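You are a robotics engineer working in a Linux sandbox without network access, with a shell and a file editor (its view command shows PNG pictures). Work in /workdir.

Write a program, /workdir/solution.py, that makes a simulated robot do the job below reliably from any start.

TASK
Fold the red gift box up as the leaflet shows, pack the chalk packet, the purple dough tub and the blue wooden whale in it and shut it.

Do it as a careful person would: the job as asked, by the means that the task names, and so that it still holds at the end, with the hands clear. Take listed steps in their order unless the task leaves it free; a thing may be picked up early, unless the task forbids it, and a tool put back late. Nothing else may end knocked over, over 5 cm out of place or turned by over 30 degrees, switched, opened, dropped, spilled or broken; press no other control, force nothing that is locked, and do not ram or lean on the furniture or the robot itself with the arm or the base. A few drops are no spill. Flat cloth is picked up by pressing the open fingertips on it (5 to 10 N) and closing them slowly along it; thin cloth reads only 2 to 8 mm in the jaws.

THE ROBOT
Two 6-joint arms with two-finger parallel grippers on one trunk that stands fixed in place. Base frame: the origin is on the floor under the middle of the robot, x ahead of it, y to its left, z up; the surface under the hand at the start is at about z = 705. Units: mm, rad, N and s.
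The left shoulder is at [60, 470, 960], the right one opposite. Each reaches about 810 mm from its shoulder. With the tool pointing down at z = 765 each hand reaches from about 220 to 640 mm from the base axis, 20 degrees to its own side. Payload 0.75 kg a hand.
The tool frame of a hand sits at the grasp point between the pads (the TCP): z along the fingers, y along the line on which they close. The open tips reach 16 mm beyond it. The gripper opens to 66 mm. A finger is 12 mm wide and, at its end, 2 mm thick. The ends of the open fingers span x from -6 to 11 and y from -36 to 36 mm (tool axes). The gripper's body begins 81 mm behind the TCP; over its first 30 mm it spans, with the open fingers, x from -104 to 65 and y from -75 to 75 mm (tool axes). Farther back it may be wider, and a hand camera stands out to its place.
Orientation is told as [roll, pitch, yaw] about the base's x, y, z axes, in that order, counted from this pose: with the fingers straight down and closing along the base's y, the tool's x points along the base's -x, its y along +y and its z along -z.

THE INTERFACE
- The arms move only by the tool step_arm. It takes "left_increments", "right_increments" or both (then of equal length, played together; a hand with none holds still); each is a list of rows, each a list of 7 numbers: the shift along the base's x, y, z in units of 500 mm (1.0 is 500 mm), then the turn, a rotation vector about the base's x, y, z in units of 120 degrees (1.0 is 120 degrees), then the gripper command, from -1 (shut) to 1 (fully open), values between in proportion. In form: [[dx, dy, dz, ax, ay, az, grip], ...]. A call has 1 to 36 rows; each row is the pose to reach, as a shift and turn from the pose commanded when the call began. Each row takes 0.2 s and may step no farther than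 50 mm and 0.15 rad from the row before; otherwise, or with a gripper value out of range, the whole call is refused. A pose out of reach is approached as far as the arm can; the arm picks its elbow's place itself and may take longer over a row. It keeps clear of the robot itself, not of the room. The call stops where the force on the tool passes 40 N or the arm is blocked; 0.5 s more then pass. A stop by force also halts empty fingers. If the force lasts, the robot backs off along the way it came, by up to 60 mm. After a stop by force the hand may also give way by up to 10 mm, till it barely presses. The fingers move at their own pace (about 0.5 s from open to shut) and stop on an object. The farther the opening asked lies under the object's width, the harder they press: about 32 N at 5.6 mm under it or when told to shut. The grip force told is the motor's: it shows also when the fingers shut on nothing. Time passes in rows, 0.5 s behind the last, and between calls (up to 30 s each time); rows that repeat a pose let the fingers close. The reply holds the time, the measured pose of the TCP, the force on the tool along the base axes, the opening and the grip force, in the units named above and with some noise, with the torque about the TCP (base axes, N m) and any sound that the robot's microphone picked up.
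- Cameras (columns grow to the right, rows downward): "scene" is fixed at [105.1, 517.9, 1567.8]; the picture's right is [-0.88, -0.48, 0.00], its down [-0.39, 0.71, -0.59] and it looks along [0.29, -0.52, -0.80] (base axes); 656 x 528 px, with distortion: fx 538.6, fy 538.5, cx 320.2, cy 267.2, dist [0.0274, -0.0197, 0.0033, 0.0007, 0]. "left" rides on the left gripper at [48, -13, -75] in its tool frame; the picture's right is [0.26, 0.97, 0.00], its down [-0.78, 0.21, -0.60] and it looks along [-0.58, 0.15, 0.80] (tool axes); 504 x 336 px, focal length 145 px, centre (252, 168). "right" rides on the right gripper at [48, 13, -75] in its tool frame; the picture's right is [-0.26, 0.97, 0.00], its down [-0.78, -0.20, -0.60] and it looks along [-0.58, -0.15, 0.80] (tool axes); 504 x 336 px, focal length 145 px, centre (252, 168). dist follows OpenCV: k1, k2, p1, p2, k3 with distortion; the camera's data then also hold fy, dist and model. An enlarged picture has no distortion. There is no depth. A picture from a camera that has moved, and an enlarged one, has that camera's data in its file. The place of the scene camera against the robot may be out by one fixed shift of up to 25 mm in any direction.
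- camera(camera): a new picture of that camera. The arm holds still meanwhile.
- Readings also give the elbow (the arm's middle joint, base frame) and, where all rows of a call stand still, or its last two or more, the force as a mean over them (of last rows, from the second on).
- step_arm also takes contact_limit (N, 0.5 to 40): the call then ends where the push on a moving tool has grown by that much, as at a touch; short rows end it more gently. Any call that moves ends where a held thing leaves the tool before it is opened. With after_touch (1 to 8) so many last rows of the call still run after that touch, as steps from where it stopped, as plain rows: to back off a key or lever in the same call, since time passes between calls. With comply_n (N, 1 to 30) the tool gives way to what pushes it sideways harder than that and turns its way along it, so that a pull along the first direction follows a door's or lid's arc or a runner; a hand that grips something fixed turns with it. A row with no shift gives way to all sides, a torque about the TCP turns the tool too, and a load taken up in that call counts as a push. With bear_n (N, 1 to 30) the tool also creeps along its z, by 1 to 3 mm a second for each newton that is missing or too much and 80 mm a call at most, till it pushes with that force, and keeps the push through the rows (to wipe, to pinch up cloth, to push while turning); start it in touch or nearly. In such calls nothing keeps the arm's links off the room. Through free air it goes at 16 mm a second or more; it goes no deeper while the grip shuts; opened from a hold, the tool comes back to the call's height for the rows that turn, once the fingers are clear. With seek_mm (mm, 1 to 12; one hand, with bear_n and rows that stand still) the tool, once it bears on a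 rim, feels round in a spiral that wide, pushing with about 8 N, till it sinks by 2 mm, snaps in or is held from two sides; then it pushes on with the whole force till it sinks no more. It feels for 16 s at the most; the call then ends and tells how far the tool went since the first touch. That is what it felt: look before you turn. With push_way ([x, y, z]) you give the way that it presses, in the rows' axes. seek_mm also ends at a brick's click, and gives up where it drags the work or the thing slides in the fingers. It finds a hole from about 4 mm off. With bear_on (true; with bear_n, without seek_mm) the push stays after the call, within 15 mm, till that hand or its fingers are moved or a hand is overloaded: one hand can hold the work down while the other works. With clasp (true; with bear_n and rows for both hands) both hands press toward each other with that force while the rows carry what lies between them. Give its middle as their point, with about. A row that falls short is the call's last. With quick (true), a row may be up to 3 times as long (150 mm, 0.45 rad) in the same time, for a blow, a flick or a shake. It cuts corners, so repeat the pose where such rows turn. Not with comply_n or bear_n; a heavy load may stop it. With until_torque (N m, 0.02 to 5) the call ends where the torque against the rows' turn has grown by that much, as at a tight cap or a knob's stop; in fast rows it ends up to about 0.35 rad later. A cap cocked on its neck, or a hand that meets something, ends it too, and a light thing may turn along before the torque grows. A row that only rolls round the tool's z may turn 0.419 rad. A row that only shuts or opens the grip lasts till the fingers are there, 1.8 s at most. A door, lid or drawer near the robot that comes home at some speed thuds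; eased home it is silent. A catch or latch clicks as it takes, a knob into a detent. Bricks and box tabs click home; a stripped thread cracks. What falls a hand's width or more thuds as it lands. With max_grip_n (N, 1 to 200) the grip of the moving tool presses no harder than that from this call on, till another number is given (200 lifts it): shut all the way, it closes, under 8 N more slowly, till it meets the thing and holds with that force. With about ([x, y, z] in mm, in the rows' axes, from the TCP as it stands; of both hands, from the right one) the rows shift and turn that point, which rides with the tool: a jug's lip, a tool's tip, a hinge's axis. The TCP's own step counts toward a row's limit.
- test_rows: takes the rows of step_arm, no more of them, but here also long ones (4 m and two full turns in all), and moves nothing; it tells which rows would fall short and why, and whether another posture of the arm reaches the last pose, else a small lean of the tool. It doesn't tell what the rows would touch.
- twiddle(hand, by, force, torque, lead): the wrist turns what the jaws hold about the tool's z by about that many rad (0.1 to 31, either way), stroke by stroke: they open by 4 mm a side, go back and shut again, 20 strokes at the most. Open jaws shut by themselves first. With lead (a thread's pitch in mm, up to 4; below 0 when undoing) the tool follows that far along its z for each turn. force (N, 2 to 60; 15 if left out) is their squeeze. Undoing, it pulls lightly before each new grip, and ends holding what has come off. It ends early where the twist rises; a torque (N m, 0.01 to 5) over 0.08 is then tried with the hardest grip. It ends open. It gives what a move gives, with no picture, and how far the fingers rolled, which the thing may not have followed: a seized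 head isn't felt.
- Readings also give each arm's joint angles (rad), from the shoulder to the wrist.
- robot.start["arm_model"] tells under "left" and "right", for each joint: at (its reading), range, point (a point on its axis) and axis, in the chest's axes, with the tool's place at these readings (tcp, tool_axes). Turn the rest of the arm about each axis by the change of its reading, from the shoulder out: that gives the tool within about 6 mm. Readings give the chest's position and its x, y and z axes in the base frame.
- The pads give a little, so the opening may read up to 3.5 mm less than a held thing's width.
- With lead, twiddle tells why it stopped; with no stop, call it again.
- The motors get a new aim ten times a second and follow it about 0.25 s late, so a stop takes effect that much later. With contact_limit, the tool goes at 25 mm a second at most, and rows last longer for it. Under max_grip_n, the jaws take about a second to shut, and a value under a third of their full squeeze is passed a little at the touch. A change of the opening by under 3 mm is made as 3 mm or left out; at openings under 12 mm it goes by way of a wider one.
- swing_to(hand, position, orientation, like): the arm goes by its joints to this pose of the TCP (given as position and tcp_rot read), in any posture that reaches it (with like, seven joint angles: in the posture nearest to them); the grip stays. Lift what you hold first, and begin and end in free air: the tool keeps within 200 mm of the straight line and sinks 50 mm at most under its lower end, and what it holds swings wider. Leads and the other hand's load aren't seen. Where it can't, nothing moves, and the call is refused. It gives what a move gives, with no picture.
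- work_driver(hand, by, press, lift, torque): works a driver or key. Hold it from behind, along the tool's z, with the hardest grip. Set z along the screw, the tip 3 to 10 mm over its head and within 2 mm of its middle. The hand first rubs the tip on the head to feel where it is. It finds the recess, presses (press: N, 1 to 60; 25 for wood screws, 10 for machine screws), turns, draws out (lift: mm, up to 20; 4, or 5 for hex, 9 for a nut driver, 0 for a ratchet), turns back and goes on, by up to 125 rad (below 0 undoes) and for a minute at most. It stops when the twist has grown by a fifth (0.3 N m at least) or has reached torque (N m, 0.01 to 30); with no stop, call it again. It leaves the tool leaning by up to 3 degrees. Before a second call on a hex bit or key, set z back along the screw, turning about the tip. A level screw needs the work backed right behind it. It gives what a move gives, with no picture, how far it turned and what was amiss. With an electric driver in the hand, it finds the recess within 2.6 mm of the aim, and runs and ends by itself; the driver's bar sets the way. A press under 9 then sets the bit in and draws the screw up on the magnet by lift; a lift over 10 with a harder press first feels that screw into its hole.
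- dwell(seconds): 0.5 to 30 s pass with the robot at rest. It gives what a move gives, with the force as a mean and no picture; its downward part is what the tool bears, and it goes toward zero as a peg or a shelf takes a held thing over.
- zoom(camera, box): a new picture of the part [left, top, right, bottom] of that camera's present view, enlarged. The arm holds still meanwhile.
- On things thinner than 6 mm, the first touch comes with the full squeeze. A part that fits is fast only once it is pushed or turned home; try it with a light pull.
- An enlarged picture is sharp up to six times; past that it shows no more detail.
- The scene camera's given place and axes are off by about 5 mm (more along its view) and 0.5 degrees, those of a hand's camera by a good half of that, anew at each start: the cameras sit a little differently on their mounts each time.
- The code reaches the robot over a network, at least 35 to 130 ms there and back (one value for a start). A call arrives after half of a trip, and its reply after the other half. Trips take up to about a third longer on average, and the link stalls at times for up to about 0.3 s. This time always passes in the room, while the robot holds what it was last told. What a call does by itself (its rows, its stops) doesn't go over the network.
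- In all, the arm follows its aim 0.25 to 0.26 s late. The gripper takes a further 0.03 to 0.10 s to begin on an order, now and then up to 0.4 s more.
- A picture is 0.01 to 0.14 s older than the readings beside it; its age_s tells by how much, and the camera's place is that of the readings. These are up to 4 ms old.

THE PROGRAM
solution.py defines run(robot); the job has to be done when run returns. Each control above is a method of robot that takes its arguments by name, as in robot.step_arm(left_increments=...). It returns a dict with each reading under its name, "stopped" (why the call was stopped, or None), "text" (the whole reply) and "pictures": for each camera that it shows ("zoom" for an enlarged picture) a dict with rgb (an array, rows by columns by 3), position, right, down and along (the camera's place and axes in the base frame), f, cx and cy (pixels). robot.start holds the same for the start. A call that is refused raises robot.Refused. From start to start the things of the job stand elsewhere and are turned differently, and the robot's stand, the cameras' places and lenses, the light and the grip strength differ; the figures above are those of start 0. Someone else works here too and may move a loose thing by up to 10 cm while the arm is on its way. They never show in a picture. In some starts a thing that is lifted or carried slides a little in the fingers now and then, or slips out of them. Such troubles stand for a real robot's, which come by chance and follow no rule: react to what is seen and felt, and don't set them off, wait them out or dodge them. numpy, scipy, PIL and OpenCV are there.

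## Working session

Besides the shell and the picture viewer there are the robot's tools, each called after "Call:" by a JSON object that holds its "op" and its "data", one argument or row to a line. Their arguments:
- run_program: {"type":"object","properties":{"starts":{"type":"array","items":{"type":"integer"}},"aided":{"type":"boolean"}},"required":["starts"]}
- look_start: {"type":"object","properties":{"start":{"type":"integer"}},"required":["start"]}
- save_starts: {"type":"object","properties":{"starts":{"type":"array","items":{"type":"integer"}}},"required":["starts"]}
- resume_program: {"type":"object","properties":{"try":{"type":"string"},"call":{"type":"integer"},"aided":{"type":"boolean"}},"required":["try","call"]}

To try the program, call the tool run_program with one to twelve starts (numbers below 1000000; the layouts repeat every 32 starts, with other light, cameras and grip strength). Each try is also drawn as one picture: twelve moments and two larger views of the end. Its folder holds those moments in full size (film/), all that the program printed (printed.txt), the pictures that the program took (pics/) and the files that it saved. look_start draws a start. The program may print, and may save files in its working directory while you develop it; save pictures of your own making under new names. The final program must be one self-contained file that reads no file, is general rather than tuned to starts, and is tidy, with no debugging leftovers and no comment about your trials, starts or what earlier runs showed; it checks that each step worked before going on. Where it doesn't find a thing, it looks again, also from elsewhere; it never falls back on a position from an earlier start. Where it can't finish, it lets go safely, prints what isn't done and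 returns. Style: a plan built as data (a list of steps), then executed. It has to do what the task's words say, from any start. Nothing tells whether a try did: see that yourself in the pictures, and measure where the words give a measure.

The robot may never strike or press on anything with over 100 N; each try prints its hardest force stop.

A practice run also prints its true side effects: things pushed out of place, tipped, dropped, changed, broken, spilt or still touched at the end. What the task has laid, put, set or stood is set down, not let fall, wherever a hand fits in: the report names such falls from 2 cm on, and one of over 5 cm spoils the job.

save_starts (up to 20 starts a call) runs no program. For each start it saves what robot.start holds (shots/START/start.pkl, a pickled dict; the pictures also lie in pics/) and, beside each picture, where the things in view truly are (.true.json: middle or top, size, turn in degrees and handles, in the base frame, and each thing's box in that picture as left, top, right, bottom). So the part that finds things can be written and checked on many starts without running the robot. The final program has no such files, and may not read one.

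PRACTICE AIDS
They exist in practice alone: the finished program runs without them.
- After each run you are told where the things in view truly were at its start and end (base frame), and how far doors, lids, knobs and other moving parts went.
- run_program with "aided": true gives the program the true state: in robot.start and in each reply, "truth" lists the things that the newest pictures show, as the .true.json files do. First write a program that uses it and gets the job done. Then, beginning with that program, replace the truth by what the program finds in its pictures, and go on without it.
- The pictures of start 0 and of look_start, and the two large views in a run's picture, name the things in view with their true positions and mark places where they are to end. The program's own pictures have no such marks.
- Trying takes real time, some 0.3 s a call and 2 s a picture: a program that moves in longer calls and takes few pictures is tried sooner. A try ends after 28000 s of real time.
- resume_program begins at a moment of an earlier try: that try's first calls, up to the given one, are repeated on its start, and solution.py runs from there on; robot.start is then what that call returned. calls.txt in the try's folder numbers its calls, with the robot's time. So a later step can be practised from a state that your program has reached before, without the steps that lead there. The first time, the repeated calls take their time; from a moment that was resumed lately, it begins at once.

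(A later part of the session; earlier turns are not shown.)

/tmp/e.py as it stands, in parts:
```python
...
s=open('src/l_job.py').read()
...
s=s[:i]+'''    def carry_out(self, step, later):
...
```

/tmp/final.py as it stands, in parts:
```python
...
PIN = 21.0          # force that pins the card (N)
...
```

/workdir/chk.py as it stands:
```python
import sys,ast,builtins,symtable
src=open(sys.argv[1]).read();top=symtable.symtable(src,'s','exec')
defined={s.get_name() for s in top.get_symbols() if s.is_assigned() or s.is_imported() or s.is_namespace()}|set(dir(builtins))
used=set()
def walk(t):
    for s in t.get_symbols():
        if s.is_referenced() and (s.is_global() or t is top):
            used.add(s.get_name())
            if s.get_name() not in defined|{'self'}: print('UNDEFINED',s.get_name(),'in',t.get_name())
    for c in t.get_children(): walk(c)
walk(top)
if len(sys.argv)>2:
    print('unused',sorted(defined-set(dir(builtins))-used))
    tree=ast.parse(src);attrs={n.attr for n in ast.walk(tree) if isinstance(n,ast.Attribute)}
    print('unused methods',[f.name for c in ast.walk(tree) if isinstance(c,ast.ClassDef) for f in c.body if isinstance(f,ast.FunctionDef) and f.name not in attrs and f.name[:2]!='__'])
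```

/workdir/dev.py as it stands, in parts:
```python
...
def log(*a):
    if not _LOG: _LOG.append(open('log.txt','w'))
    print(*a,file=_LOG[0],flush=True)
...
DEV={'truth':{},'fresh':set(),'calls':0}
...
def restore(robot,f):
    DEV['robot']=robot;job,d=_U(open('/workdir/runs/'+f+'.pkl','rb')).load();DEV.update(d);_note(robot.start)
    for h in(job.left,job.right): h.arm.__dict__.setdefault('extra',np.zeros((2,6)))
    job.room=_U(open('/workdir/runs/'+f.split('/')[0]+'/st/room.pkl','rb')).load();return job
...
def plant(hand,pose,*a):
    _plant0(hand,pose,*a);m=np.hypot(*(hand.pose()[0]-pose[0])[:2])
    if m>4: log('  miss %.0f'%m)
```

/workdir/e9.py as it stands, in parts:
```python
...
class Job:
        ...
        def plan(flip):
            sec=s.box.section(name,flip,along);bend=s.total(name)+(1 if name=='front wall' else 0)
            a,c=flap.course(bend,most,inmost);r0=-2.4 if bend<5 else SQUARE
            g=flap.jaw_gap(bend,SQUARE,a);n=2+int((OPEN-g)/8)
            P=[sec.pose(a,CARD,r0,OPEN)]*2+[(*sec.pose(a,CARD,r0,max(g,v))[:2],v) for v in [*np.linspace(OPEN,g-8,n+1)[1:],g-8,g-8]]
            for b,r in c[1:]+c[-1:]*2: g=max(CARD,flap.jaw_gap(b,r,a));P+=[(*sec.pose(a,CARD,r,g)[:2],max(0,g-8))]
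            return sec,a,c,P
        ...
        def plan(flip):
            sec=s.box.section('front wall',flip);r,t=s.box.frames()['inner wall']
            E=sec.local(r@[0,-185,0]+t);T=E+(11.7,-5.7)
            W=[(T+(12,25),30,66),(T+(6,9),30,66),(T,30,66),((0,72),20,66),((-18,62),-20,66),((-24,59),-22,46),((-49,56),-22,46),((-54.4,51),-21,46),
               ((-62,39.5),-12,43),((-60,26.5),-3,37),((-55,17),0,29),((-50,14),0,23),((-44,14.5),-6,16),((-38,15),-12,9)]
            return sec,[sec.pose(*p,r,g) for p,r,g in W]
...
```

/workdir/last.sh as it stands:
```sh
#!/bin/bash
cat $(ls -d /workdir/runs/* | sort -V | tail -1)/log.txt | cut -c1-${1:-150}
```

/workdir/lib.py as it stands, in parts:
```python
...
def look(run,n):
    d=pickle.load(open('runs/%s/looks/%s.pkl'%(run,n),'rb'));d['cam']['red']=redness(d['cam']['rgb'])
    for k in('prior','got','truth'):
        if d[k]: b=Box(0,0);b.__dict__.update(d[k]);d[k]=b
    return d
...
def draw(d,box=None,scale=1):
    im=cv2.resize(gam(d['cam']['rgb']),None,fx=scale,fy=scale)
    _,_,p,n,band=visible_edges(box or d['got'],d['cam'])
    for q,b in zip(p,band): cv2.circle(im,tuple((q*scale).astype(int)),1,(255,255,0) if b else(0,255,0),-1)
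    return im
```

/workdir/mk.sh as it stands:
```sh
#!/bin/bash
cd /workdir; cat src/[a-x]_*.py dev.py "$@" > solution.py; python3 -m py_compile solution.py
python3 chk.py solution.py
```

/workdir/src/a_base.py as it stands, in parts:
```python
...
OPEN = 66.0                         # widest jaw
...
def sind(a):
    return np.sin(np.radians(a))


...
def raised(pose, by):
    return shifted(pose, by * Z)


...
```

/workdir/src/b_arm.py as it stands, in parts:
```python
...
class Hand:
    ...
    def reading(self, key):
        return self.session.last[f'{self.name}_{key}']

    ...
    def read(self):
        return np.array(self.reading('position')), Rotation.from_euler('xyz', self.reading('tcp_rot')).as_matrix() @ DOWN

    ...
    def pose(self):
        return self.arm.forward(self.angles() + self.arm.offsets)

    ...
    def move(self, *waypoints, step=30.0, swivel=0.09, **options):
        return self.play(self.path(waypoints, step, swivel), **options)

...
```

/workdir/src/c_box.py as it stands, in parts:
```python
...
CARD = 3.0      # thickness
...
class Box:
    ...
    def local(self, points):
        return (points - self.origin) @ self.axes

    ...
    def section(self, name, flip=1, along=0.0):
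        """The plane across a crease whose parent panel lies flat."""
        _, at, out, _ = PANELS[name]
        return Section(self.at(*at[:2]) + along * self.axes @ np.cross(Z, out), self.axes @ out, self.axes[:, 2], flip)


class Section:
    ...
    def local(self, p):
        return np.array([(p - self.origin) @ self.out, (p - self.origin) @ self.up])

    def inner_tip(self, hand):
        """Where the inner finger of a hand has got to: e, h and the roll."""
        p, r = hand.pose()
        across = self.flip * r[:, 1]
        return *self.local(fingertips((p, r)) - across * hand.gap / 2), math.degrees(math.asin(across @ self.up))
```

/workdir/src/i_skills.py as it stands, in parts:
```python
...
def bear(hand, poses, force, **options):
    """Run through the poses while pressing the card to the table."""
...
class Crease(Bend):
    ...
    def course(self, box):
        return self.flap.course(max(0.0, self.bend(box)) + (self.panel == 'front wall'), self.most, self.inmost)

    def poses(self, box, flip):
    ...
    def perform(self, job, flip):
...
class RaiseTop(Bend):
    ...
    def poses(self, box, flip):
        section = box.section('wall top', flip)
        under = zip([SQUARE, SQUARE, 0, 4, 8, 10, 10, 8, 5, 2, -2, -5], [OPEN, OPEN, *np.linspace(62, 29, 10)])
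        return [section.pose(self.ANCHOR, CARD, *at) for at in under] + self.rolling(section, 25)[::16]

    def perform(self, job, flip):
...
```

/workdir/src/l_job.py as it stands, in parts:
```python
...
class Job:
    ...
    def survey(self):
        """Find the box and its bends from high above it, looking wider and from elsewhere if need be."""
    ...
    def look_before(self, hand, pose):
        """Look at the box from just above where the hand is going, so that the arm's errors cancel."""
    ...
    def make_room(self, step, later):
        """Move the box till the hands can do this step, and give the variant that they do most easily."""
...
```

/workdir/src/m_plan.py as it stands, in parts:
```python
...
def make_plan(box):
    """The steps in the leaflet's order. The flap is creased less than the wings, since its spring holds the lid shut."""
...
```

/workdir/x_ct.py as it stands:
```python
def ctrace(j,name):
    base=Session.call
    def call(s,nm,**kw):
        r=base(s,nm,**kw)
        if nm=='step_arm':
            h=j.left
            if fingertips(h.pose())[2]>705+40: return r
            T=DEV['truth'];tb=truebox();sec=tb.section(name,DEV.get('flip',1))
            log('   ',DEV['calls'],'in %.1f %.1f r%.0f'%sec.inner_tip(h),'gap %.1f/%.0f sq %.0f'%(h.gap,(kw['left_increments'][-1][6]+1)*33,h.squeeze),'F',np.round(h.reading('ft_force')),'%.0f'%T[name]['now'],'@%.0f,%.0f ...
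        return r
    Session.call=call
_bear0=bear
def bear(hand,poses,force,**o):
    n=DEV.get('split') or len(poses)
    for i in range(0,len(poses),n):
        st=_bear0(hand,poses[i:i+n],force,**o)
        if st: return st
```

```bash
cd /workdir; sed -n '1,140p' src/d_see.py; cat lib.py
```

```text
# ---------------------------------------------------------------- seeing the fingers and the box

def profiles(image, centres, normals, reach):
    """The image sampled every quarter pixel along a short line through each centre."""
    steps = np.arange(-reach, reach + 0.01, 0.25)
    q = centres[:, None] + normals[:, None] * steps[:, None] - 0.5
    return steps, map_coordinates(image, [q[..., 1], q[..., 0]], order=1, cval=np.nan)


def step_place(values, first, width):
    """Where, in samples from first, a profile makes its step within the given width."""
    part = np.take_along_axis(values, np.clip(first[:, None] + np.arange(width + 1), 0, values.shape[1] - 1), 1)
    share = (part[:, -1:] - part) / (part[:, -1:] - part[:, :1] + 1e-6)
    return np.clip(share, -0.2, 1.2).sum(1) - 0.5


def image_normals(cam, points, tangents, outward):
    p = project(cam, points)
    t = project(cam, points + tangents) - p
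    n = np.c_[t[:, 1], -t[:, 0]] / (np.linalg.norm(t, axis=1)[:, None] + 1e-9)
    return p, n * np.sign(np.sum(n * (project(cam, points + outward) - p), 1))[:, None]


# Outline edges of an open finger (tool axes, y from its pad): from, to, outward, points.
FINGER_EDGES = [((-4.1, 0.7, 8), (-19.9, 4.9, -37), (-1, 0, 0), 14),
                ((8.7, 3.8, 13), (14.4, 14.9, -14), (0, 1, 0), 14),
                ((0, 0, 15.9), (5, 0, 15.9), (0, 0, 1), 5)]
FINGER_HULL = np.array([(-7, -2, 18), (11, -2, 18), (11, 6, 18), (18, 45, -30), (29, 70, -62), (-40, 60, -70), (-40, 5, -80)])


def find_mount(arm, pictures):
    """How the hand camera sits on its mount, from where it sees its own open fingers in all these pictures."""
    spread = np.r_[2.5, 2.5, 2.5, np.radians([0.25] * 3)]
    grey = np.mean([picture['rgb'].max(2) for picture in pictures], 0) + 10
    tcp, r = arm.forward(pictures[0]['angles'])
    edges = [(np.linspace(a, b, n) + Y * pictures[0]['gap'] / 2, np.tile(unit(np.subtract(b, a)), (n, 1)),
              np.tile(out, (n, 1))) for a, b, out, n in FINGER_EDGES]
    points, tangents, outward = (np.vstack([v * (1, s, 1) for v in part for s in (1, -1)]) @ r.T for part in zip(*edges))
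    points, x = points + tcp, np.zeros(6)

    def camera(x):
        return arm.camera(pictures[0], np.zeros(6), x * spread)

    for reach in (12, 8, 6, 4, 3, 3):
        p, n = image_normals(camera(x), points, tangents, outward)
        steps, v = profiles(grey, p, n, reach + 1)
        rise = np.nan_to_num(np.log(v[:, 8:] / v[:, :-8]))
        k = rise.argmax(1)
        found = p + n * np.clip(np.nan_to_num(steps[k] + (step_place(v, k - 3, 14) - 3) / 4), -reach, reach)[:, None]
        n = n * (rise.max(1) > 0.15)[:, None]
        x = least_squares(lambda x: np.r_[np.sum((project(camera(x), points) - found) * n, 1), 0.4 * x], x,
                          loss='cauchy', f_scale=max(0.4, reach / 6), max_nfev=8).x
    return x * spread


def outline_samples():
    """For each panel: points along its outline, their tangents and outward normals, and whether the card is cut there."""
    samples = {}
    for name, (_, _, _, outline) in PANELS.items():
        rows = []
        for a, b in zip(outline, np.roll(outline, -1, 0)):
            length, t = np.linalg.norm(b - a), unit(b - a)
            if length > 20:
                rows += [[*(a + s * t), 0, *t, 0, t[1], -t[0], 0] for s in np.linspace(3, length - 3, int(length / 4))]
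        points, tangents, normals = np.array(rows).reshape(-1, 3, 3).transpose(1, 0, 2)
        creases = [(at, out) for other, (parent, at, out, _) in PANELS.items() if name in (other, parent) and parent]
        cut = np.min([np.abs((points - at) @ out) for at, out in creases], 0) > 1
        samples[name] = points, tangents, normals, cut
    return samples


SAMPLES = outline_samples()


def first_card(frames, eye, points):
    """How far along each ray from the eye the card is first met (1 is at the point), or infinity."""
    nearest = np.full(len(points), np.inf)
    for name, hull in HULLS.items():
        r, t = frames[name]
        start, ray = (eye - t) @ r, (points - eye) @ r
        far = (CARD / 2 - start[2]) / (ray[:, 2] + 1e-9)
        offset = (start[:2] + far[:, None] * ray[:, :2])[:, None] - hull
        edge = np.roll(hull, -1, 0) - hull
        inside = (edge[:, 0] * offset[..., 1] - edge[:, 1] * offset[..., 0] >= 0).all(1)
        nearest = np.where(inside & (far > 0), np.minimum(nearest, far), nearest)
    return nearest


def visible_edges(box, cam, names=PANELS):
    """Edges of the box that show: its outline against the surroundings, and brown cut edges in front of red card.

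    Gives their places, panels, pixels and outward normals there, and which of them are such brown bands."""
    frames, eye, parts = box.frames(), cam['position'], []
    for name in names:
        (flat, tangents, normals, cut), (r, t) = SAMPLES[name], frames[name]
        view = (eye - t) @ r - flat
        facing = np.sum(view * normals, 1) / np.linalg.norm(view, axis=1)
        upper = ((facing > 0) != (view[:, 2] > CARD / 2))[:, None]
        parts.append(((flat + CARD * upper * Z) @ r.T + t, (flat + CARD / 2 * Z) @ r.T + t, tangents @ r.T,
                      (normals + (2 * upper - 1) * Z) @ r.T, cut * facing, np.full(len(flat), name)))
    points, middles, tangents, outward, showing, panel = (np.concatenate(v) for v in zip(*parts))
    aside = np.cross(points - eye, tangents)
    aside *= (np.sign(np.sum(aside * outward, 1)) / (np.linalg.norm(aside, axis=1) + 1e-9))[:, None]
    depth = (points - eye) @ cam['along']
    pixel = aside * (depth / cam['f'])[:, None]
    near, far = (first_card(frames, eye, points + k * pixel) for k in (1, 4))
    band = (showing > 0.5) & np.isfinite(near + far) & (first_card(frames, eye, middles) > 0.985)
    points = points + (middles - points) * np.select([band, showing > 0], [1, 2])[:, None]      # red ends where a cut edge begins
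    p, n = image_normals(cam, points, tangents, aside)
    keep = (depth > 25) & (p > 4).all(1) & (p < np.array(cam['rgb'].shape[1::-1]) - 4).all(1)
    keep &= band | np.isinf(near) & np.isinf(far)
    keep[keep] = ~cam['hidden'][p[keep, 1].astype(int), p[keep, 0].astype(int)]
    return points[keep], panel[keep], p[keep], n[keep], band[keep]


def redness(rgb):
    r, g, b = (rgb[..., c].astype('f4') for c in range(3))
    return (r - np.maximum(g, b)) / (r + g + 12)


def behind_fingers(cam, pose, gap):
    """The parts of a hand's picture that its fingers hide."""
    hidden = np.zeros(cam['rgb'].shape[:2], 'u1')
    for side in (1, -1):
        pixels = project(cam, pose[0] + (FINGER_HULL + Y * gap / 2) * (1, side, 1) @ pose[1].T)
        cv2.fillConvexPoly(hidden, cv2.convexHull(pixels.astype('i4')), 1)
    return hidden > 0


def card_edges(cam, p, n, band, reach):
    """Along each normal, how far off the red card ends, or a band crosses it; else nan.

    The step in brightness is the sharper one. Against shadow there is only the step in colour."""
    steps, green = profiles(cam['rgb'][..., 1].astype('f4') + 6, p, n, min(40, math.ceil(reach.max())) + 5)
    red = profiles(cam['red'], p, n, steps[-1])[1]
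    inner = np.fmax(red[:, :-40], red[:, 12:-28])
    ends = (inner > 0.22) * (np.fmax(red[:, 30:-10], red[:, 38:-2]) < 0.5 * inner)
    rise, fade = np.log(green[:, 24:-16] / green[:, 16:-24]) * ends, 1.5 * (red[:, 14:-26] - red[:, 26:-14]) * ends
    flank = np.fmin(red[:, 5:-35], red[:, 35:-5])
    dip = 2.5 * (flank - (red[:, 16:-24] + red[:, 20:-20] + red[:, 24:-16]) / 3) * (flank > 0.18)
import sys,pickle
exec(open('solution.py').read())
class U(pickle.Unpickler):
    def persistent_load(s,n): return None if n=='ROBOT' else globals()[n]
def load(f):
    run=f.split('/')[0]
    j,d=U(open('runs/'+f+'.pkl','rb')).load();j.room=U(open('runs/'+run+'/st/room.pkl','rb')).load();DEV.update(d);j.left.most_push=27;return j
def roomimg(j,box=None):
    h=(j.room.clear<=0).sum(2)*7
    im=cv2.applyColorMap(np.clip(h,0,255).astype('u1'),cv2.COLORMAP_JET);im[h==0]=255
    im=cv2.resize(im,None,fx=3,fy=3,interpolation=0)
    for c in (box or j.box).corners():
        cv2.polylines(im,[(((c-j.room.corner)[:,1::-1])/7*3).astype('i4')],True,(0,0,200),1)
    return im[::-1,::-1].copy()
def look(run,n):
    d=pickle.load(open('runs/%s/looks/%s.pkl'%(run,n),'rb'));d['cam']['red']=redness(d['cam']['rgb'])
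    for k in('prior','got','truth'):
        if d[k]: b=Box(0,0);b.__dict__.update(d[k]);d[k]=b
    return d
def gam(a,g=.6): return ((a/255.)**g*255).astype('u1')[...,::-1].copy()
def draw(d,box=None,scale=1):
    im=cv2.resize(gam(d['cam']['rgb']),None,fx=scale,fy=scale)
    _,_,p,n,band=visible_edges(box or d['got'],d['cam'])
    for q,b in zip(p,band): cv2.circle(im,tuple((q*scale).astype(int)),1,(255,255,0) if b else(0,255,0),-1)
    return im
```

```bash
cd /workdir; sed -n '140,246p' src/d_see.py; cat > t.py <<'E'
exec(open('lib.py').read())
ims=[]
for n in('592','603','606'):
    d=look('130_start18',n);im=draw(d);ims.append(cv2.resize(im,(640,427)))
    print(n,d['prior'].bends['left lid wing'],d['got'].bends['left lid wing'],d['doubts'].get('left lid wing'),d['truth'].local(d['cam']['position']))
cv2.imwrite('v.png',np.hstack(ims))
E
python3 t.py
```

```text
    dip = 2.5 * (flank - (red[:, 16:-24] + red[:, 20:-20] + red[:, 24:-16]) / 3) * (flank > 0.18)
    off, places = steps[20:-20] / reach[:, None], np.full(len(p), np.nan)
    for cue, wanted, values in ((fade, ~band, red), (rise, ~band, green), (dip, band, None)):
        strength = np.nan_to_num(cue) * (np.abs(off) <= 1)
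        k = (strength * (1 - 0.4 * off ** 2)).argmax(1)
        place = steps[k + 20] if values is None else steps[k + 14] + step_place(values, k + 14, 12) / 4
        places = np.where(wanted & (strength[np.arange(len(k)), k] > 0.2), place, places)
    return places


def fit_box(box, cam, pose_spread, bend_spread):
    """The box that best matches the picture, given how far its pose (mm, degrees) and bends may be off.

    Also gives the covariance of all these, and the share of the edges that was found."""
    loose, spread = list(bend_spread), np.r_[pose_spread, list(bend_spread.values())]
    x, doubt = np.zeros(len(spread)), np.eye(len(spread))

    def state():
        v = x * spread
        return Box(box.origin + v[:3], exp_rot(np.radians(v[3:6])) @ box.axes,
                   box.bends | {name: box.bends[name] + d for name, d in zip(loose, v[6:])})

    for slack in (1, 1, 0.7, 0.5, 0.3, 0.15, 0.08, 0.04, 0.02, 0.02):
        now = state()
        frames, (points, panel, p, n, band) = now.frames(), visible_edges(now, cam)
        if len(p) < 20:
            return box, doubt, 0.0
        pull = np.stack([np.sum((project(cam, points + 0.1 * axis) - p) * n, 1) * 10 for axis in (X, Y, Z)], 1)
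        columns = [pull, np.radians(np.cross(points - now.origin, pull))]
        for name in loose:
            (r, t), (_, at, out, _) = frames[name], PANELS[name]
            columns.append(np.radians(np.cross(points - r @ at - t, pull) @ r @ np.cross(out, Z))
                           * np.isin(panel, offspring(name)))
        slope = np.column_stack(columns) * spread
        reach = 2 + 2.5 * np.sqrt(np.sum((slope @ doubt) * slope, 1) + slack ** 2 * np.sum(slope ** 2, 1))
        off = card_edges(cam, p, n, band, reach)
        seen, change = np.isfinite(off), np.zeros(len(x))
        slope, off, scale = slope[seen], off[seen], np.clip(reach[seen], 0, 40) / 4 + band[seen] / 2
        for _ in range(4):
            weight = 0.25 / (scale ** 2 + (off - slope @ change) ** 2)
            doubt = np.linalg.inv(slope.T @ (slope * weight[:, None]) + np.eye(len(x)))
            change = doubt @ (slope.T @ (off * weight) - x)
        x += change
    near = np.maximum(2, 3 * np.linalg.norm(pull, axis=1))
    return state(), doubt * np.outer(spread, spread), np.mean(np.isfinite(card_edges(cam, p, n, band, near)))


def scan_bend(box, cam, name, spread):
    """The bend of one crease at which most edges of the card beyond it are found."""
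    def support(bend):
        _, _, p, n, band = visible_edges(box.bent({name: bend}), cam, offspring(name))
        off = card_edges(cam, p, n, band, np.full(len(p), 4.0)) if len(p) else np.zeros(0)
        return np.nansum(np.exp(-off ** 2 / 8)) - 0.3 * len(p) - ((bend - box.bends[name]) / spread) ** 2

    return max(np.arange(max(-20, box.bends[name] - 3 * spread), min(135, box.bends[name] + 3 * spread), 3), key=support)


def level_grid(centre, span, step):
    """Points on the level of centre, with rows along x and columns along y."""
    steps = np.arange(-round(span / step), round(span / step) + 1) * step
    return centre + steps[:, None, None] * X + steps[None, :, None] * Y


def top_view(cam, image, centre, span, step):
    """The picture laid out on a level grid; 0 where it shows nothing."""
    points = level_grid(centre, span, step)
    pixels = np.where(((points - cam['position']) @ cam['along'] > 20)[..., None], project(cam, points) - 0.5, -9)
    return cv2.remap(image.astype('f4'), pixels.astype('f4'), None, cv2.INTER_LINEAR)


def locate(cam, score, solids, centre, reach, yaws, step, rim=0.0, allowed=None):
    """Where, within reach of centre, a thing made of convex solids covers the most score, with little of it in a rim round it.

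    Gives its place, its yaw and the mean score under it."""
    eye, best = cam['position'], (-np.inf,)

    def shadows(yaw):
        points = [solid @ turn(Z, yaw).T + centre for solid in solids]
        return [(eye + (p - eye) * ((eye[2] - centre[2]) / (eye[2] - p[:, 2:])) - centre)[:, 1::-1] / step for p in points]

    outlines = [shadows(yaw) for yaw in yaws]
    half, rim = math.ceil(max(np.abs(np.vstack(o)).max() for o in outlines) + rim / step), round(rim / step)
    view, places = top_view(cam, score, centre, (half + round(reach / step)) * step, step), level_grid(centre, reach, step)
    barred = np.zeros(places.shape[:2], bool) if allowed is None else ~allowed(places)
    for yaw, polygons in zip(yaws, outlines):
        mask = np.zeros((2 * half + 1,) * 2, 'u1')
        for polygon in polygons:
            cv2.fillConvexPoly(mask, cv2.convexHull(((polygon + half) * 16).round().astype('i4')), 1, shift=4)
        sums = cv2.matchTemplate(view, mask.astype('f4'), cv2.TM_CCORR)
        if rim:
            ring = cv2.dilate(mask, cv2.getStructuringElement(cv2.MORPH_ELLIPSE, (2 * rim + 1,) * 2)) - mask
            sums -= cv2.matchTemplate(np.maximum(view, 0), ring.astype('f4'), cv2.TM_CCORR)
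        sums[barred] = -mask.size
        at = np.unravel_index(sums.argmax(), sums.shape)
        best = max(best, (sums[at], at, yaw, sums[at] / mask.sum()))
    return places[best[1]], *best[2:]


def locate_box(box, cam, reach, yaws):
    """The box moved to where the picture is red, and how much of it is red there. What the fingers hide doesn't count."""
    score = np.where(cam['red'] > 0.2, 1.0, -1.0 * ~cam['hidden'])
    solids = [corners - TABLE * Z for corners in box.placed(0, 0, 0).corners()]
    place, yaw, _ = locate(cam, score, solids, box.origin, reach, yaws, 4)
    place, yaw, cover = locate(cam, score, solids, place, 20, yaw + np.arange(-4, 5), 2)
    return box.placed(*place[:2], yaw), cover


592 0.0 0.0 None [-88.3 157.9 198.4]
603 31.2 44.86267464061742 15 [ 61.3 211.2 427.4]
606 44.86267464061742 13.5145149617631 3.071477035226097 [-116.8  226.7  345.1]
```

View /workdir/v.png

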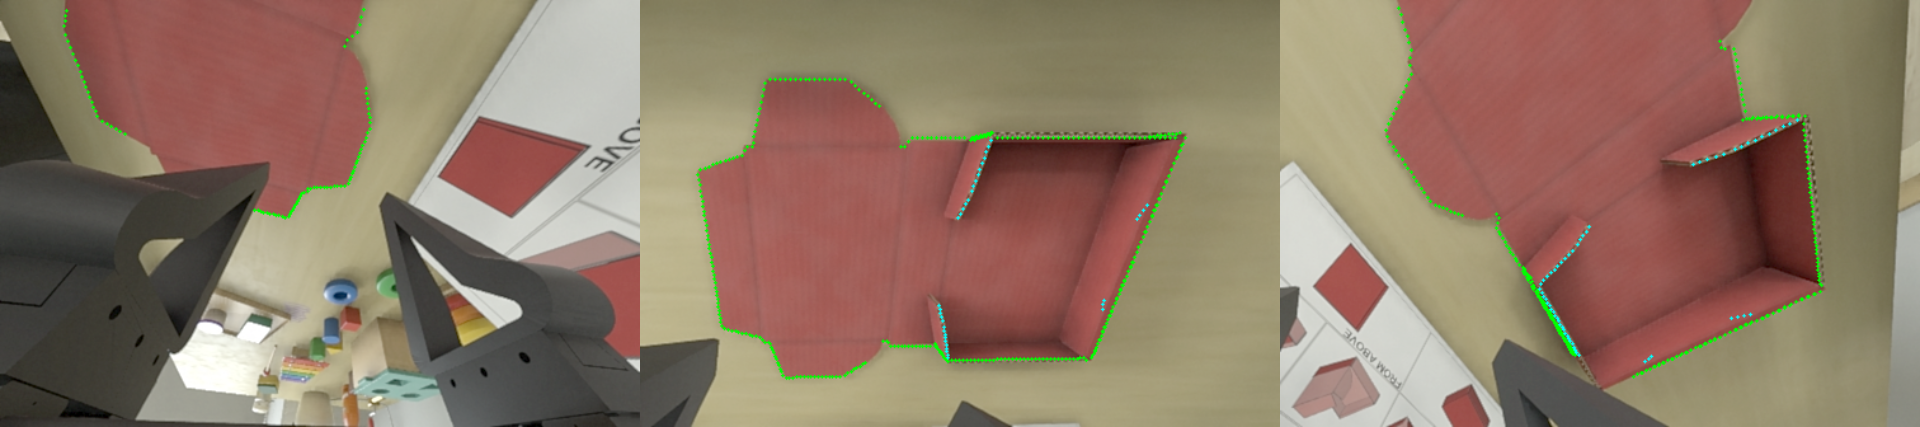

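```bash
cd /workdir; cat > r.py <<'E'
def run(robot):
    j=restore(robot,'130_start18/st/575');plan=make_plan(DEV['box0']);s=plan[12]
    v=j.make_room(s,plan[13:]);DEV['flip']=v;DEV['split']=3;ctrace(j,s.panel);s.perform(j,v);j.survey()
E
./mk.sh x_ct.py r.py; grep -n "== mark" runs/117_start18/log.txt | tail -12; awk '/llw=/' runs/117_start*/log.txt | head -20
```

```text
7:== mark 71 0 fold the left side t110
23:== mark 138 1 fold the right side t268
35:== mark 186 2 fold the left front ear t387
42:== mark 213 3 fold the right front ear t430
46:== mark 227 4 fold the left back ear t456
52:== mark 251 5 fold the right back ear t500
62:== mark 299 6 fold the inner wall t574
72:== mark 349 7 fold the wall top t676
83:== mark 399 8 fold the front wall t814
90:== mark 432 9 fold the left side t872
94:== mark 450 10 fold the right side t928
95:== mark 450 11 roll the front wall over the ears and click it home t928
  S 483 0.97  390,45/-3 [-7 -5  0] llw=29/34 
  S 500 0.98  393,44/-2 [-7 -5  0] llw=94/93 
 told 0 0.99 bw=88 fw=90 iw=98 lbe=89 lfe=90 llw=92 ls=90 l=93 lf=86 rfe=90 wt=81 @400,123,706 y-2 t0
 inspect 872 0.99 0.85 0.82 0.18 0.23 0.52 0.53 True bw=88 fw=90 iw=98 lbe=89 lfe=90 llw=92 ls=90 l=93 lf=86 rfe=90 wt=81 @400,123,706 y-2 t0
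bw=88 fw=90 iw=98 lbe=89 lfe=90 llw=92 ls=90 l=93 lf=86 rfe=90 wt=81 @400,123,706 y-2 t0
  S 458 0.97  433,465/173 [ 3 -1  0] llw=23/33 
  S 461 0.96  432,467/174 [2 1 2] llw=28/33 
  l 464 0.99  433,466/173 [4 0 2] llw=28/33 
  S 478 0.97  438,464/174 [ 3 -1  0] llw=92/92 
  S 731 1.00  361,139/-34 [ 2 -2  0] llw=85/91 
  S 763 1.00  362,138/-34 [ 2 -2  0] llw=85/91 
  S 796 1.00  362,138/-34 [ 2 -2  0] llw=85/91 
  S 834 0.99  362,139/-34 [ 2 -2  0] ls=84/90 llw=85/91 
  S 858 0.98  362,138/-34 [ 2 -2 -1] llw=85/91 
  S 888 0.99  362,138/-34 [ 2 -2 -1] llw=85/91 
 told 0 0.94 bw=88 fw=90 iw=97 lbe=90 lfe=90 llw=91 ls=90 l=94 lf=86 rfe=90 wt=82 @366,150,706 y-37 t0
 inspect 918 0.94 0.83 0.79 0.75 0.71 0.26 0.02 True bw=88 fw=90 iw=97 lbe=90 lfe=90 llw=91 ls=90 l=94 lf=86 rfe=90 wt=82 @366,150,706 y-37 t0
bw=88 fw=90 iw=97 lbe=90 lfe=90 llw=91 ls=90 l=94 lf=86 rfe=90 wt=82 @366,150,706 y-37 t0
  S 491 0.97  413,464/-179 [ 2 -1  1] llw=27/28 
  S 494 0.88  413,464/-179 [ 2 -1  2] llw=25/28 
```

Call:
{"op": "resume_program", "data": {
  "try": "130_start18",
  "call": 575,
  "aided": true
}}

```text
start 18: the program ran to its end; ended at 1255 s after 45 calls; force stops 1, the hardest at 40 N; side effects: none; picture: runs/131_start18/film.png
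truly, at the start (base frame, mm): red gift box middle [308.0, 161.0, 706.0], turned -148.0 degrees; chalk packet middle [402.0, -308.0, 720.0], turned -103.0 degrees; red gift box inside top [309.0, 159.0, 708.0], turned -148.0 degrees; purple dough tub middle [317.0, -291.0, 725.0], turned -108.0 degrees; blue wooden whale middle [242.0, -250.0, 720.0], turned -116.0 degrees; red gift box back wall middle [361.0, 74.0, 706.0], turned to -0.0 degrees (shut 90.0, open 0.0); tray of presents middle [320.0, -281.0, 712.0], turned -108.0 degrees; red gift box right back ear middle [261.0, 13.0, 706.0], turned to 0.0 degrees (shut 90.0, open 0.0); red gift box lid middle [412.0, -9.0, 706.0], turned to 0.0 degrees (shut 90.0, open 0.0); red gift box left back ear middle [461.0, 136.0, 706.0], turned to 0.0 degrees (shut 90.0, open 0.0); red gift box right side middle [208.0, 100.0, 706.0], turned to 0.0 degrees (shut 90.0, open 0.0); red gift box right lid wing middle [323.0, -67.0, 706.0], turned to 0.0 degrees (shut 90.0, open 0.0); red gift box left side middle [408.0, 222.0, 706.0], turned to 0.0 degrees (shut 90.0, open 0.0); red gift box left lid wing middle [505.0, 44.0, 706.0], turned to 0.0 degrees (shut 90.0, open 0.0); red gift box front wall middle [254.0, 248.0, 706.0], turned to -0.0 degrees (shut 90.0, open 0.0); red gift box lid flap middle [461.0, -88.0, 706.0], turned to 0.0 degrees (shut 90.0, open 0.0)
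truly, at the end (base frame, mm): red gift box middle [351.0, 314.0, 707.0], turned -179.0 degrees; chalk packet middle [402.0, -308.0, 720.0], turned -103.0 degrees; red gift box inside top [351.0, 313.0, 708.0], turned -179.0 degrees; purple dough tub middle [317.0, -291.0, 725.0], turned -108.0 degrees; blue wooden whale middle [242.0, -250.0, 720.0], turned -116.0 degrees; gift box leaflet middle [643.0, 246.0, 838.0], turned -89.0 degrees; red gift box left lid wing middle [460.0, 113.0, 707.0], turned to 0.6 degrees (shut 90.0, open 0.0); red gift box left back ear middle [417.0, 233.0, 732.0], turned to 72.1 degrees (shut 90.0, open 0.0); red gift box lid middle [353.0, 115.0, 706.0], turned to 0.0 degrees (shut 90.0, open 0.0); red gift box left side middle [443.0, 315.0, 732.0], turned to 89.3 degrees (shut 90.0, open 0.0); red gift box back wall middle [352.0, 212.0, 707.0], turned to -0.0 degrees (shut 90.0, open 0.0); red gift box lid flap middle [354.0, 23.0, 707.0], turned to 0.2 degrees (shut 90.0, open 0.0); glockenspiel mallet middle [462.0, -520.0, 713.0], turned -90.0 degrees; red gift box right back ear middle [288.0, 234.0, 732.0], turned to 77.0 degrees (shut 90.0, open 0.0); green stacking ring middle [615.0, -65.0, 714.0], turned -90.0 degrees; blue stacking ring middle [535.0, -120.0, 714.0], turned -90.0 degrees
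truly, parts that move: red gift box back wall turns from 90 (shut) to 0 (open) degrees: -0 at the start, -1.2 to 2.8 on the way, -0 at the end; red gift box right back ear turns from 90 (shut) to 0 (open) degrees: 0 at the start, -6.7 to 143.1 on the way, 77 at the end; red gift box lid turns from 90 (shut) to 0 (open) degrees: 0 at the start, -0.6 to 0.2 on the way, 0 at the end; red gift box left back ear turns from 90 (shut) to 0 (open) degrees: 0 at the start, -20 to 134.1 on the way, 72.1 at the end; red gift box right side turns from 90 (shut) to 0 (open) degrees: 0 at the start, 0 to 139.3 on the way, 89.3 at the end; red gift box right lid wing turns from 90 (shut) to 0 (open) degrees: 0 at the start, 0 to 0.6 on the way, 0.5 at the end; red gift box left side turns from 90 (shut) to 0 (open) degrees: 0 at the start, 0 to 143.3 on the way, 89.3 at the end; red gift box left lid wing turns from 90 (shut) to 0 (open) degrees: 0 at the start, 0 to 8.7 on the way, 0.6 at the end
```

```bash
cd /workdir; ./last.sh
```

```text
 move [ 387.  200. -179.] [ 347.  320. -179.] 7
  l 578 0.99  385,200/-179 [5 4 1] wt=85/90 iw=95/89 
  S 591 0.99  346,320/-178 [5 4 0] wt=85/90 iw=95/89 
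 try 1 ease 1.1 0.0 69.0
  l 594 1.00  348,320/-178 [7 4 1] 
    595 in -11.5 14.1 r-2 gap 65.9/66 sq 0 F [1. 0. 1.] 0 @342,316 t0 
    596 in -14.3 10.6 r-3 gap 65.9/66 sq 0 F [-1.  1.  1.] 0 @342,316 t0 
    597 in -12.7 12.8 r-2 gap 65.9/66 sq 0 F [ 0.  0. -1.] 0 @342,316 t0 
    598 in -11.7 5.4 r-2 gap 65.4/66 sq 0 F [-4.  3. 16.] 0 @342,316 t0 
    599 in -11.6 5.3 r-2 gap 65.3/66 sq 0 F [-8.  7. 23.] 0 @342,316 t0 
    600 in -11.4 5.5 r-2 gap 62.9/63 sq 2 F [ 2.  0. 13.] 0 @343,316 t0 
    601 in -11.3 5.4 r-2 gap 60.5/53 sq 5 F [-1.  3. 21.] 0 @343,316 t0 
    602 in -11.3 5.4 r-2 gap 60.5/50 sq 6 F [-1.  2. 20.] 0 @343,316 t0 
    603 in -11.4 5.5 r-2 gap 60.5/50 sq 5 F [ 4.  0. 19.] 1 @343,316 t0 
    604 in -11.5 5.7 r4 gap 60.2/50 sq 4 F [ 2.  1. 23.] 9 @343,316 t0 
    605 in -11.4 5.8 r11 gap 50.1/50 sq 0 F [-1.  4. 24.] 1 @344,316 t0 
    606 in -11.3 5.9 r17 gap 49.6/49 sq 0 F [ 1.  2. 21.] 1 @344,316 t0 
    607 in -11.2 6.2 r24 gap 47.4/48 sq 0 F [-0.  2. 22.] 1 @344,316 t0 
    608 in -11.3 6.3 r30 gap 46.7/46 sq 0 F [ 0.  2. 23.] 1 @344,316 t0 
    609 in -10.8 6.6 r36 gap 41.9/44 sq 0 F [-1.  5. 22.] 1 @344,316 t0 
    610 in -11.2 6.7 r43 gap 41.4/42 sq 0 F [ 2.  1. 23.] 1 @344,316 t0 
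    611 in -10.9 6.4 r48 gap 41.0/41 sq 0 F [ 3.  1. 24.] 1 @344,316 t0 
    612 in -11.8 6.5 r34 gap 65.8/66 sq 0 F [-3.  2.  7.] 1 @351,314 t0 
  S 617 0.98  357,317/-179 [6 3 0] llw=45/1 
  S 620 0.95  357,318/-179 [6 4 1] llw=12/1 
```

```bash
cd /workdir; ./brief.sh 130 0 | cut -c1-230 | grep -E '^(####|0@|1@|6@|7@|8@)'; diff old_b_arm.py src/b_arm.py; grep -n "^CARD" src/*.py; sed -n '/^class Section/,/^class Box/p' src/c_box.py
```

```text
#### 130_start100
0@65 rs: >491,505,-17 . |e1.0 {off e-9 0.96} 2/1 . |e1.0 {off e-9 0.97} 5/4 . |e0.8 {off e-11 0.96} 26/29 28/29 |e0.9 ~ {off e-7 0.99} 83/81
1@166 ls: |e0.7 24/28 . |e0.6 {off e-13 1.00} 84/83
6@269 iw: |e1.6 {off e-3 1.00} 21/18 |e1.6 {off e-3 1.00} 31/30 |e1.6 {off e-1 1.00} 45/41
7@328 wt: |e2.3 [337 row 9 40 N] {off e-7 0.98} wt=23/23 |e2.2 {off e-3 0.98} wt=40/43 |e2.2 {off e-5 0.99} wt=43/49,iw=45/38
8@388 fw: |e1.2 {off e-0 0.97} 25/22 |e1.1 ~ {off e-11 0.95} 45/51
#### 130_start13
0@71 ls: >489,513,168 . |e0.8 {off e-6 0.98} 2/1 . |e0.7 {off e-6 0.99} 2/2 . >495,517,168 . |e0.7 {off e-7 1.00} 14/11 . |e0.9 {miss 4} {off e-6 0.99} 29/34 29/34 |e0.9 {off e-11 0.92} 83/84
1@210 rs: >512,501,513 . |e0.6 {off e-13 1.00} 28/29 . |e0.6 87/86
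6@320 iw: |e0.6 {off e2 1.00} 13/20 . |e0.7 {off e-2 1.00} 26/32 |e0.7 {off e1 1.00} 47/50
7@381 wt: |e0.9 {off e-5 0.61} wt=6/11 |e1.0 {off e-3 0.74} wt=23/26 |e0.9 {off e-4 0.80} wt=53/36 wt=46/36
8@441 fw: |e1.3 {off e-0 0.70} 21/18 |e1.3 {off e-10 0.97} 45/47 |e1.5 45/54
#### 130_start18
0@71 ls: |e0.5 {off e-6 0.97} 12/11 4/11 |e0.4 {off e-11 0.97} 28/33 29/33 |e0.2 88/86
1@126 rs: >405,441,151 . |e1.0 ~ {off e-13 1.00} 25/28 . |e0.9 ~ 83/82
6@308 iw: |e1.5 ~ {off e-3 1.00} 18/19 |e1.5 {off e-3 1.00} 28/31 |e1.6 {off e-2 0.97} 53/54
7@366 wt: |e3.2 {off e-4 0.78} wt=57/26 . |e3.1 {off e-6 0.96} wt=41/45 |e3.1 ~ {off e0 0.96} wt=41/50,iw=53/44 |e3.0 ~ {off e2 0.97} wt=42/51,iw=53/43 |e3.0 {off e-3 0.97} wt=45/49
8@466 fw: |e1.6 {off e1 0.95} 23/21 |e1.5 {off e-12 0.97} 50/50
#### 130_start20
0@68 rs: |e1.0 {off e-9 0.97} 2/1 . |e1.0 ~ {off e-8 1.00} 36/28 27/28 |e1.0 80/84
1@129 ls: >402,233,357 . |e0.8 ~ {off e-12 0.98} 23/26 . |e1.0 {off e-11 1.00} 80/83
6@249 iw: |e1.0 {off e-3 1.00} 18/18 |e1.1 {off e-4 1.00} 33/32 |e1.2 ~ ~ {off e4 1.00} 45/45
7@304 wt: |e1.4 {off e-3 0.98} wt=11/8 |e1.4 {off e-5 0.78} wt=29/26 |e1.4 {off e-2 0.81} wt=35/31 |e1.3 {off e-4 0.77} wt=47/43
8@376 fw: |e1.7 {off e-0 0.99} 23/21 |e1.7 {off e-8 1.00} 44/48 |e1.9 49/52
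#### 130_start34
0@70 ls: >467,488,161 . |e0.9 {off e-7 1.00} 19/16 . |e0.7 {off e-6 1.00} 28/31 28/31 |e0.9 {off e-11 0.92} 84/84
1@139 rs: |e1.0 {off e-13 1.00} 24/27 . |e0.9 86/86
6@253 iw: |e1.2 {off e-2 1.00} 8/18 10/18 |e1.4 {off e-0 1.00} 26/32 |e1.5 {off e-3 1.00} 45/50
7@307 wt: |e1.8 {off e-4 0.74} wt=24/24 |e1.7 {off e-1 0.78} wt=36/31 |e1.7 {off e-3 0.58} wt=45/41
8@362 fw: |e1.9 {off e-4 0.83} 20/22 |e2.0 REJl0.60 31/22 ~ ~ {off e-3 1.00} 43/45 |e2.1 45/54
#### 130_start5
0@71 ls: >406,205,-175 . |e1.0 {off e-9 0.98} 24/26 21/26 |e0.9 ~ {off e-6 0.99} 76/80
1@129 rs: |e0.9 {off e-9 1.00} 26/28 . |e0.8 {miss 4} 86/86
6@235 iw: |e1.6 {off e-2 1.00} 12/18 |e1.6 {off e-5 1.00} 30/30 |e1.6 {off e-3 0.97} 42/44
7@287 wt: |e2.6 {off e-5 0.68} wt=34/31 |e2.5 {off e-6 0.98} wt=50/49
8@321 fw: |e0.8 {off e-4 0.94} 24/21 |e0.7 ~ {off e-7 0.92} 46/47
#### 130_start60
0@61 ls: >314,393,-150 . |e0.5 {off e-8 0.96} 1/7 -1/7 |e0.3 {off e-10 0.98} 30/33 27/33 |e-0.0 81/84
1@130 rs: >382,619,150 . |e0.6 {off e-8 0.97} -0/1 . |e0.6 {off e-11 1.00} 22/26 . |e0.8 50/53 . |e1.0 83/85
6@331 iw: |e1.1 {off e-1 1.00} 13/19 |e1.2 {off e-1 1.00} 26/30 |e1.3 ~ {off e-3 1.00} 48/47
7@387 wt: |e2.5 {off e-3 0.79} wt=19/21 |e2.5 {off e-3 0.79} wt=40/41 |e2.4 {off e-4 0.97} wt=46/51,iw=48/43
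8@446 fw: |e2.2 {off e-4 0.95} 23/21 |e2.0 ~ {off e-11 0.92} 46/45
#### 130_start8
0@71 rs: |e1.0 ~ {off e-7 1.00} 23/25 23/25 |e0.9 49/53 . |e0.9 85/85
1@126 ls: >443,308,-2 . |e1.0 ~ {off e-13 0.99} 24/27 . |e0.8 ~ 83/83
6@247 iw: |e1.4 {off e-4 1.00} 20/18 |e1.4 {off e-4 1.00} 33/32 |e1.4 {off e-2 1.00} 46/45
7@297 wt: |e1.7 {off e-8 0.62} wt=15/15 |e1.7 {off e-5 0.78} wt=29/28 |e1.7 {off e-6 0.99} wt=84/40
8@355 fw: |e2.0 {off e5 0.78} 12/0 |e2.0 {off e-1 0.99} 24/22 |e2.0 {off e-13 0.97} 43/44 |e2.0 54/53
24a25
>         self.extra = np.zeros((2, 6))   # lag beyond that, as seen hereabouts, for either way of sliding
89c90,91
<         return np.sum(self.friction_terms(q, side) * self.friction, 1)
---
>         return (np.sum(self.friction_terms(q, side) * self.friction, 1)
>                 + self.extra[0] * (1 - side) / 2 + self.extra[1] * (1 + side) / 2)
100c102
<         weights = used * 0.93 ** np.arange(len(lags))[::-1, None] / 0.0015 ** 2
---
>         weights = used * 0.93 ** np.arange(len(lags))[::-1, None] / 0.003 ** 2
173c175
<         self.aim, self.exact = self.arm.forward(q), True
---
>         self.aim, self.exact, self.arm.extra = self.arm.forward(q), True, np.zeros((2, 6))
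193c195
<     def rows(self, poses, pushes):
---
>     def rows(self, poses, pushes, trimming=False):
196a199,200
>         if not trimming and np.linalg.norm(self.pose()[0] - self.goal[0]) < 2.5:
>             q = arm.inverse(*self.goal[:2], q)      # so small a miss isn't worth reversing a joint
204,205c208
<             rows += [dict(index=index, goal=pose, angles=told + (aim - told) * k / n, side=side,
<                           slid=np.abs(new - q) > 0.004) for k in range(1, n + 1)]
---
>             rows += [dict(index=index, goal=pose, angles=told + (aim - told) * k / n, side=side) for k in range(1, n + 1)]
232c235
<         rows = self.rows(poses, pushes)
---
>         rows = self.rows(poses, pushes, free)
248,249c251,255
<             if free and self.exact:
<                 self.arm.learn(self.angles(), last['side'], last['angles'] - self.angles(), last['slid'])
---
>             if free:
>                 q, side = self.angles(), last['side']
>                 if self.exact:
>                     self.arm.learn(q, side, last['angles'] - q, (q - before) * side > 0.006)
>                 self.arm.extra += (last['angles'] - q - self.arm.lag(q, side)) * [side < -0.9, side > 0.9]
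264,274c270
<             stopped = self.trim()
<         return stopped
< 
<     def trim(self):
<         """Shift the aim by what the hand has missed its goal by."""
<         arm = self.arm
<         wanted = arm.inverse(*self.goal[:2], self.angles()) - arm.offsets
<         row = dict(goal=self.goal, angles=wanted + arm.lag(wanted, arm.side), side=arm.side)
<         self.reckon()
<         stopped = self.session.call('step_arm', **{f'{self.name}_increments': [self.increment(row)] * 2})['stopped']
<         self.arrive(row)
---
>             stopped = self.play([self.goal] * 2, free=True)
src/c_box.py:3:CARD = 3.0      # thickness
class Section:
    """A plane across a crease: e points outward from the crease, h up from the table.

    The jaws close in this plane; roll lifts the outer finger above the inner one."""

    def __init__(self, origin, out, up, flip):
        self.origin, self.out, self.up, self.flip = origin, out, up, flip

    def point(self, e, h):
        return self.origin + e * self.out + h * self.up

    def pose(self, e, h, roll, gap, finger=-1):
        """The pose with the tip of the inner finger (-1), the outer one (1) or their middle (0) at (e, h)."""
        across = self.out * cosd(roll) + self.up * sind(roll)
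        z = self.out * sind(roll) - self.up * cosd(roll)
        y = across * self.flip
        return self.point(e, h) - finger * across * gap / 2 - TIP * z, np.stack([np.cross(y, z), y, z], 1), gap

    def local(self, p):
        return np.array([(p - self.origin) @ self.out, (p - self.origin) @ self.up])

    def inner_tip(self, hand):
        """Where the inner finger of a hand has got to: e, h and the roll."""
        p, r = hand.pose()
        across = self.flip * r[:, 1]
        return *self.local(fingertips((p, r)) - across * hand.gap / 2), math.degrees(math.asin(across @ self.up))
```

```bash
cd /workdir; ls runs | sed 's/_.*//' | sort -n | uniq -c | awk '$1>2{printf "%s(%s) ",$2,$1}'; for r in 117 ; do ./brief.sh $r 0 | cut -c1-160 | grep -E '^(####|12@|13@|14@)'; done
```

```text
062(8) 079(6) 101(6) 102(6) 109(4) 110(6) 117(8) 130(8) #### 117_start0
12@441 llw: >386,49,357 . >386,45,357 . |e1.1 29/34 . |e1.1 94/93
13@500 rlw: |e1.1 23/32 30/32 |e1.1 94/93
14@531 lf: |e1.4 27/34 |e1.4 69/70
#### 117_start100
#### 117_start18
#### 117_start33
12@427 llw: >429,464,173 . |e1.1 23/33 28/33 |e1.1 92/92
13@478 rlw: |e1.0 26/30 . |e1.0 98/95
14@513 lf: |e2.1 9/4 |e2.1 37/34 |e2.1 69/67
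#### 117_start34
#### 117_start5
#### 117_start60
#### 117_start7
12@460 llw: >402,468,-179 . |e1.1 27/28 25/28 |e1.0 43/48 . |e1.1 96/95
13@531 rlw: |e0.8 32/36 . |e0.7 99/97
14@563 lf: |e2.0 6/1 |e2.0 35/34 |e2.0 71/70
```

```bash
cd /workdir; cat > r.py <<'E'
def run(robot):
    j=restore(robot,'130_start18/st/575');plan=make_plan(DEV['box0']);s=plan[12];h=j.left
    v=j.make_room(s,plan[13:])
    j.look_before(h,s.poses(j.box,v)[0]);sec,(a,c)=j.box.section(s.panel,v),s.course(j.box)
    plant(h,sec.pose(a,CARD,-2.4,OPEN),6.5,14*sec.out)
    for roll in(-2.4,-3.5,-5,-7,-5,-3.5,-2.4,-1,1,3,1,-1,-2.4):
        bear(h,[sec.pose(a,CARD,roll,OPEN)]*4,PIN)
        e,hh,r=sec.inner_tip(h);ax=np.cross(sec.out,Z)
        log('told %.1f r %.2f e %.1f hin %.2f hout %.2f tq %.2f'%(roll,r,e,hh,hh+h.gap*sind(r),np.array(h.reading('wrist_torque'))@ax),np.round(h.reading('ft_force')))
    h.move(raised(h.goal,60))
E
./mk.sh r.py
```

```text
(no output)
```

Call:
{"op": "resume_program", "data": {
  "try": "130_start18",
  "call": 575,
  "aided": true
}}

```text
start 18: the program ran to its end; ended at 1240 s after 40 calls; force stops 0; side effects: none; picture: runs/132_start18/film.png
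truly, at the start (base frame, mm): red gift box middle [308.0, 161.0, 706.0], turned -148.0 degrees; chalk packet middle [402.0, -308.0, 720.0], turned -103.0 degrees; red gift box inside top [309.0, 159.0, 708.0], turned -148.0 degrees; purple dough tub middle [317.0, -291.0, 725.0], turned -108.0 degrees; blue wooden whale middle [242.0, -250.0, 720.0], turned -116.0 degrees; red gift box back wall middle [361.0, 74.0, 706.0], turned to -0.0 degrees (shut 90.0, open 0.0); tray of presents middle [320.0, -281.0, 712.0], turned -108.0 degrees; red gift box right back ear middle [261.0, 13.0, 706.0], turned to 0.0 degrees (shut 90.0, open 0.0); red gift box lid middle [412.0, -9.0, 706.0], turned to 0.0 degrees (shut 90.0, open 0.0); red gift box left back ear middle [461.0, 136.0, 706.0], turned to 0.0 degrees (shut 90.0, open 0.0); red gift box right side middle [208.0, 100.0, 706.0], turned to 0.0 degrees (shut 90.0, open 0.0); red gift box right lid wing middle [323.0, -67.0, 706.0], turned to 0.0 degrees (shut 90.0, open 0.0); red gift box left side middle [408.0, 222.0, 706.0], turned to 0.0 degrees (shut 90.0, open 0.0); red gift box left lid wing middle [505.0, 44.0, 706.0], turned to 0.0 degrees (shut 90.0, open 0.0); red gift box front wall middle [254.0, 248.0, 706.0], turned to -0.0 degrees (shut 90.0, open 0.0); red gift box lid flap middle [461.0, -88.0, 706.0], turned to 0.0 degrees (shut 90.0, open 0.0)
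truly, at the end (base frame, mm): red gift box middle [340.0, 316.0, 707.0], turned -179.0 degrees; chalk packet middle [402.0, -308.0, 720.0], turned -103.0 degrees; red gift box inside top [340.0, 314.0, 708.0], turned -179.0 degrees; purple dough tub middle [317.0, -291.0, 725.0], turned -108.0 degrees; blue wooden whale middle [242.0, -250.0, 720.0], turned -116.0 degrees; red gift box left lid wing middle [451.0, 116.0, 707.0], turned to 0.3 degrees (shut 90.0, open 0.0); red gift box lid middle [345.0, 116.0, 706.0], turned to 0.1 degrees (shut 90.0, open 0.0); red gift box left back ear middle [407.0, 235.0, 732.0], turned to 72.1 degrees (shut 90.0, open 0.0); red gift box lid flap middle [347.0, 24.0, 707.0], turned to 0.1 degrees (shut 90.0, open 0.0); red gift box back wall middle [343.0, 213.0, 707.0], turned to -0.1 degrees (shut 90.0, open 0.0); red gift box left side middle [432.0, 318.0, 732.0], turned to 89.3 degrees (shut 90.0, open 0.0); red gift box right back ear middle [278.0, 235.0, 732.0], turned to 77.0 degrees (shut 90.0, open 0.0); red gift box right lid wing middle [238.0, 111.0, 707.0], turned to 0.5 degrees (shut 90.0, open 0.0); gift box leaflet middle [643.0, 246.0, 838.0], turned -89.0 degrees; green stacking ring middle [615.0, -65.0, 714.0], turned -90.0 degrees; blue stacking ring middle [535.0, -120.0, 714.0], turned -90.0 degrees
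truly, parts that move: red gift box back wall turns from 90 (shut) to 0 (open) degrees: -0 at the start, -0.3 to -0 on the way, -0.1 at the end; red gift box right back ear turns from 90 (shut) to 0 (open) degrees: 0 at the start, 0 to 77 on the way, 77 at the end; red gift box lid turns from 90 (shut) to 0 (open) degrees: 0 at the start, 0 to 0.1 on the way, 0.1 at the end; red gift box left back ear turns from 90 (shut) to 0 (open) degrees: 0 at the start, 0 to 72.1 on the way, 72.1 at the end; red gift box right side turns from 90 (shut) to 0 (open) degrees: 0 at the start, 0 to 89.3 on the way, 89.3 at the end; red gift box right lid wing turns from 90 (shut) to 0 (open) degrees: 0 at the start, 0 to 0.5 on the way, 0.5 at the end; red gift box left side turns from 90 (shut) to 0 (open) degrees: 0 at the start, 0 to 89.3 on the way, 89.3 at the end; red gift box left lid wing turns from 90 (shut) to 0 (open) degrees: 0 at the start, 0 to 0.3 on the way, 0.3 at the end
```

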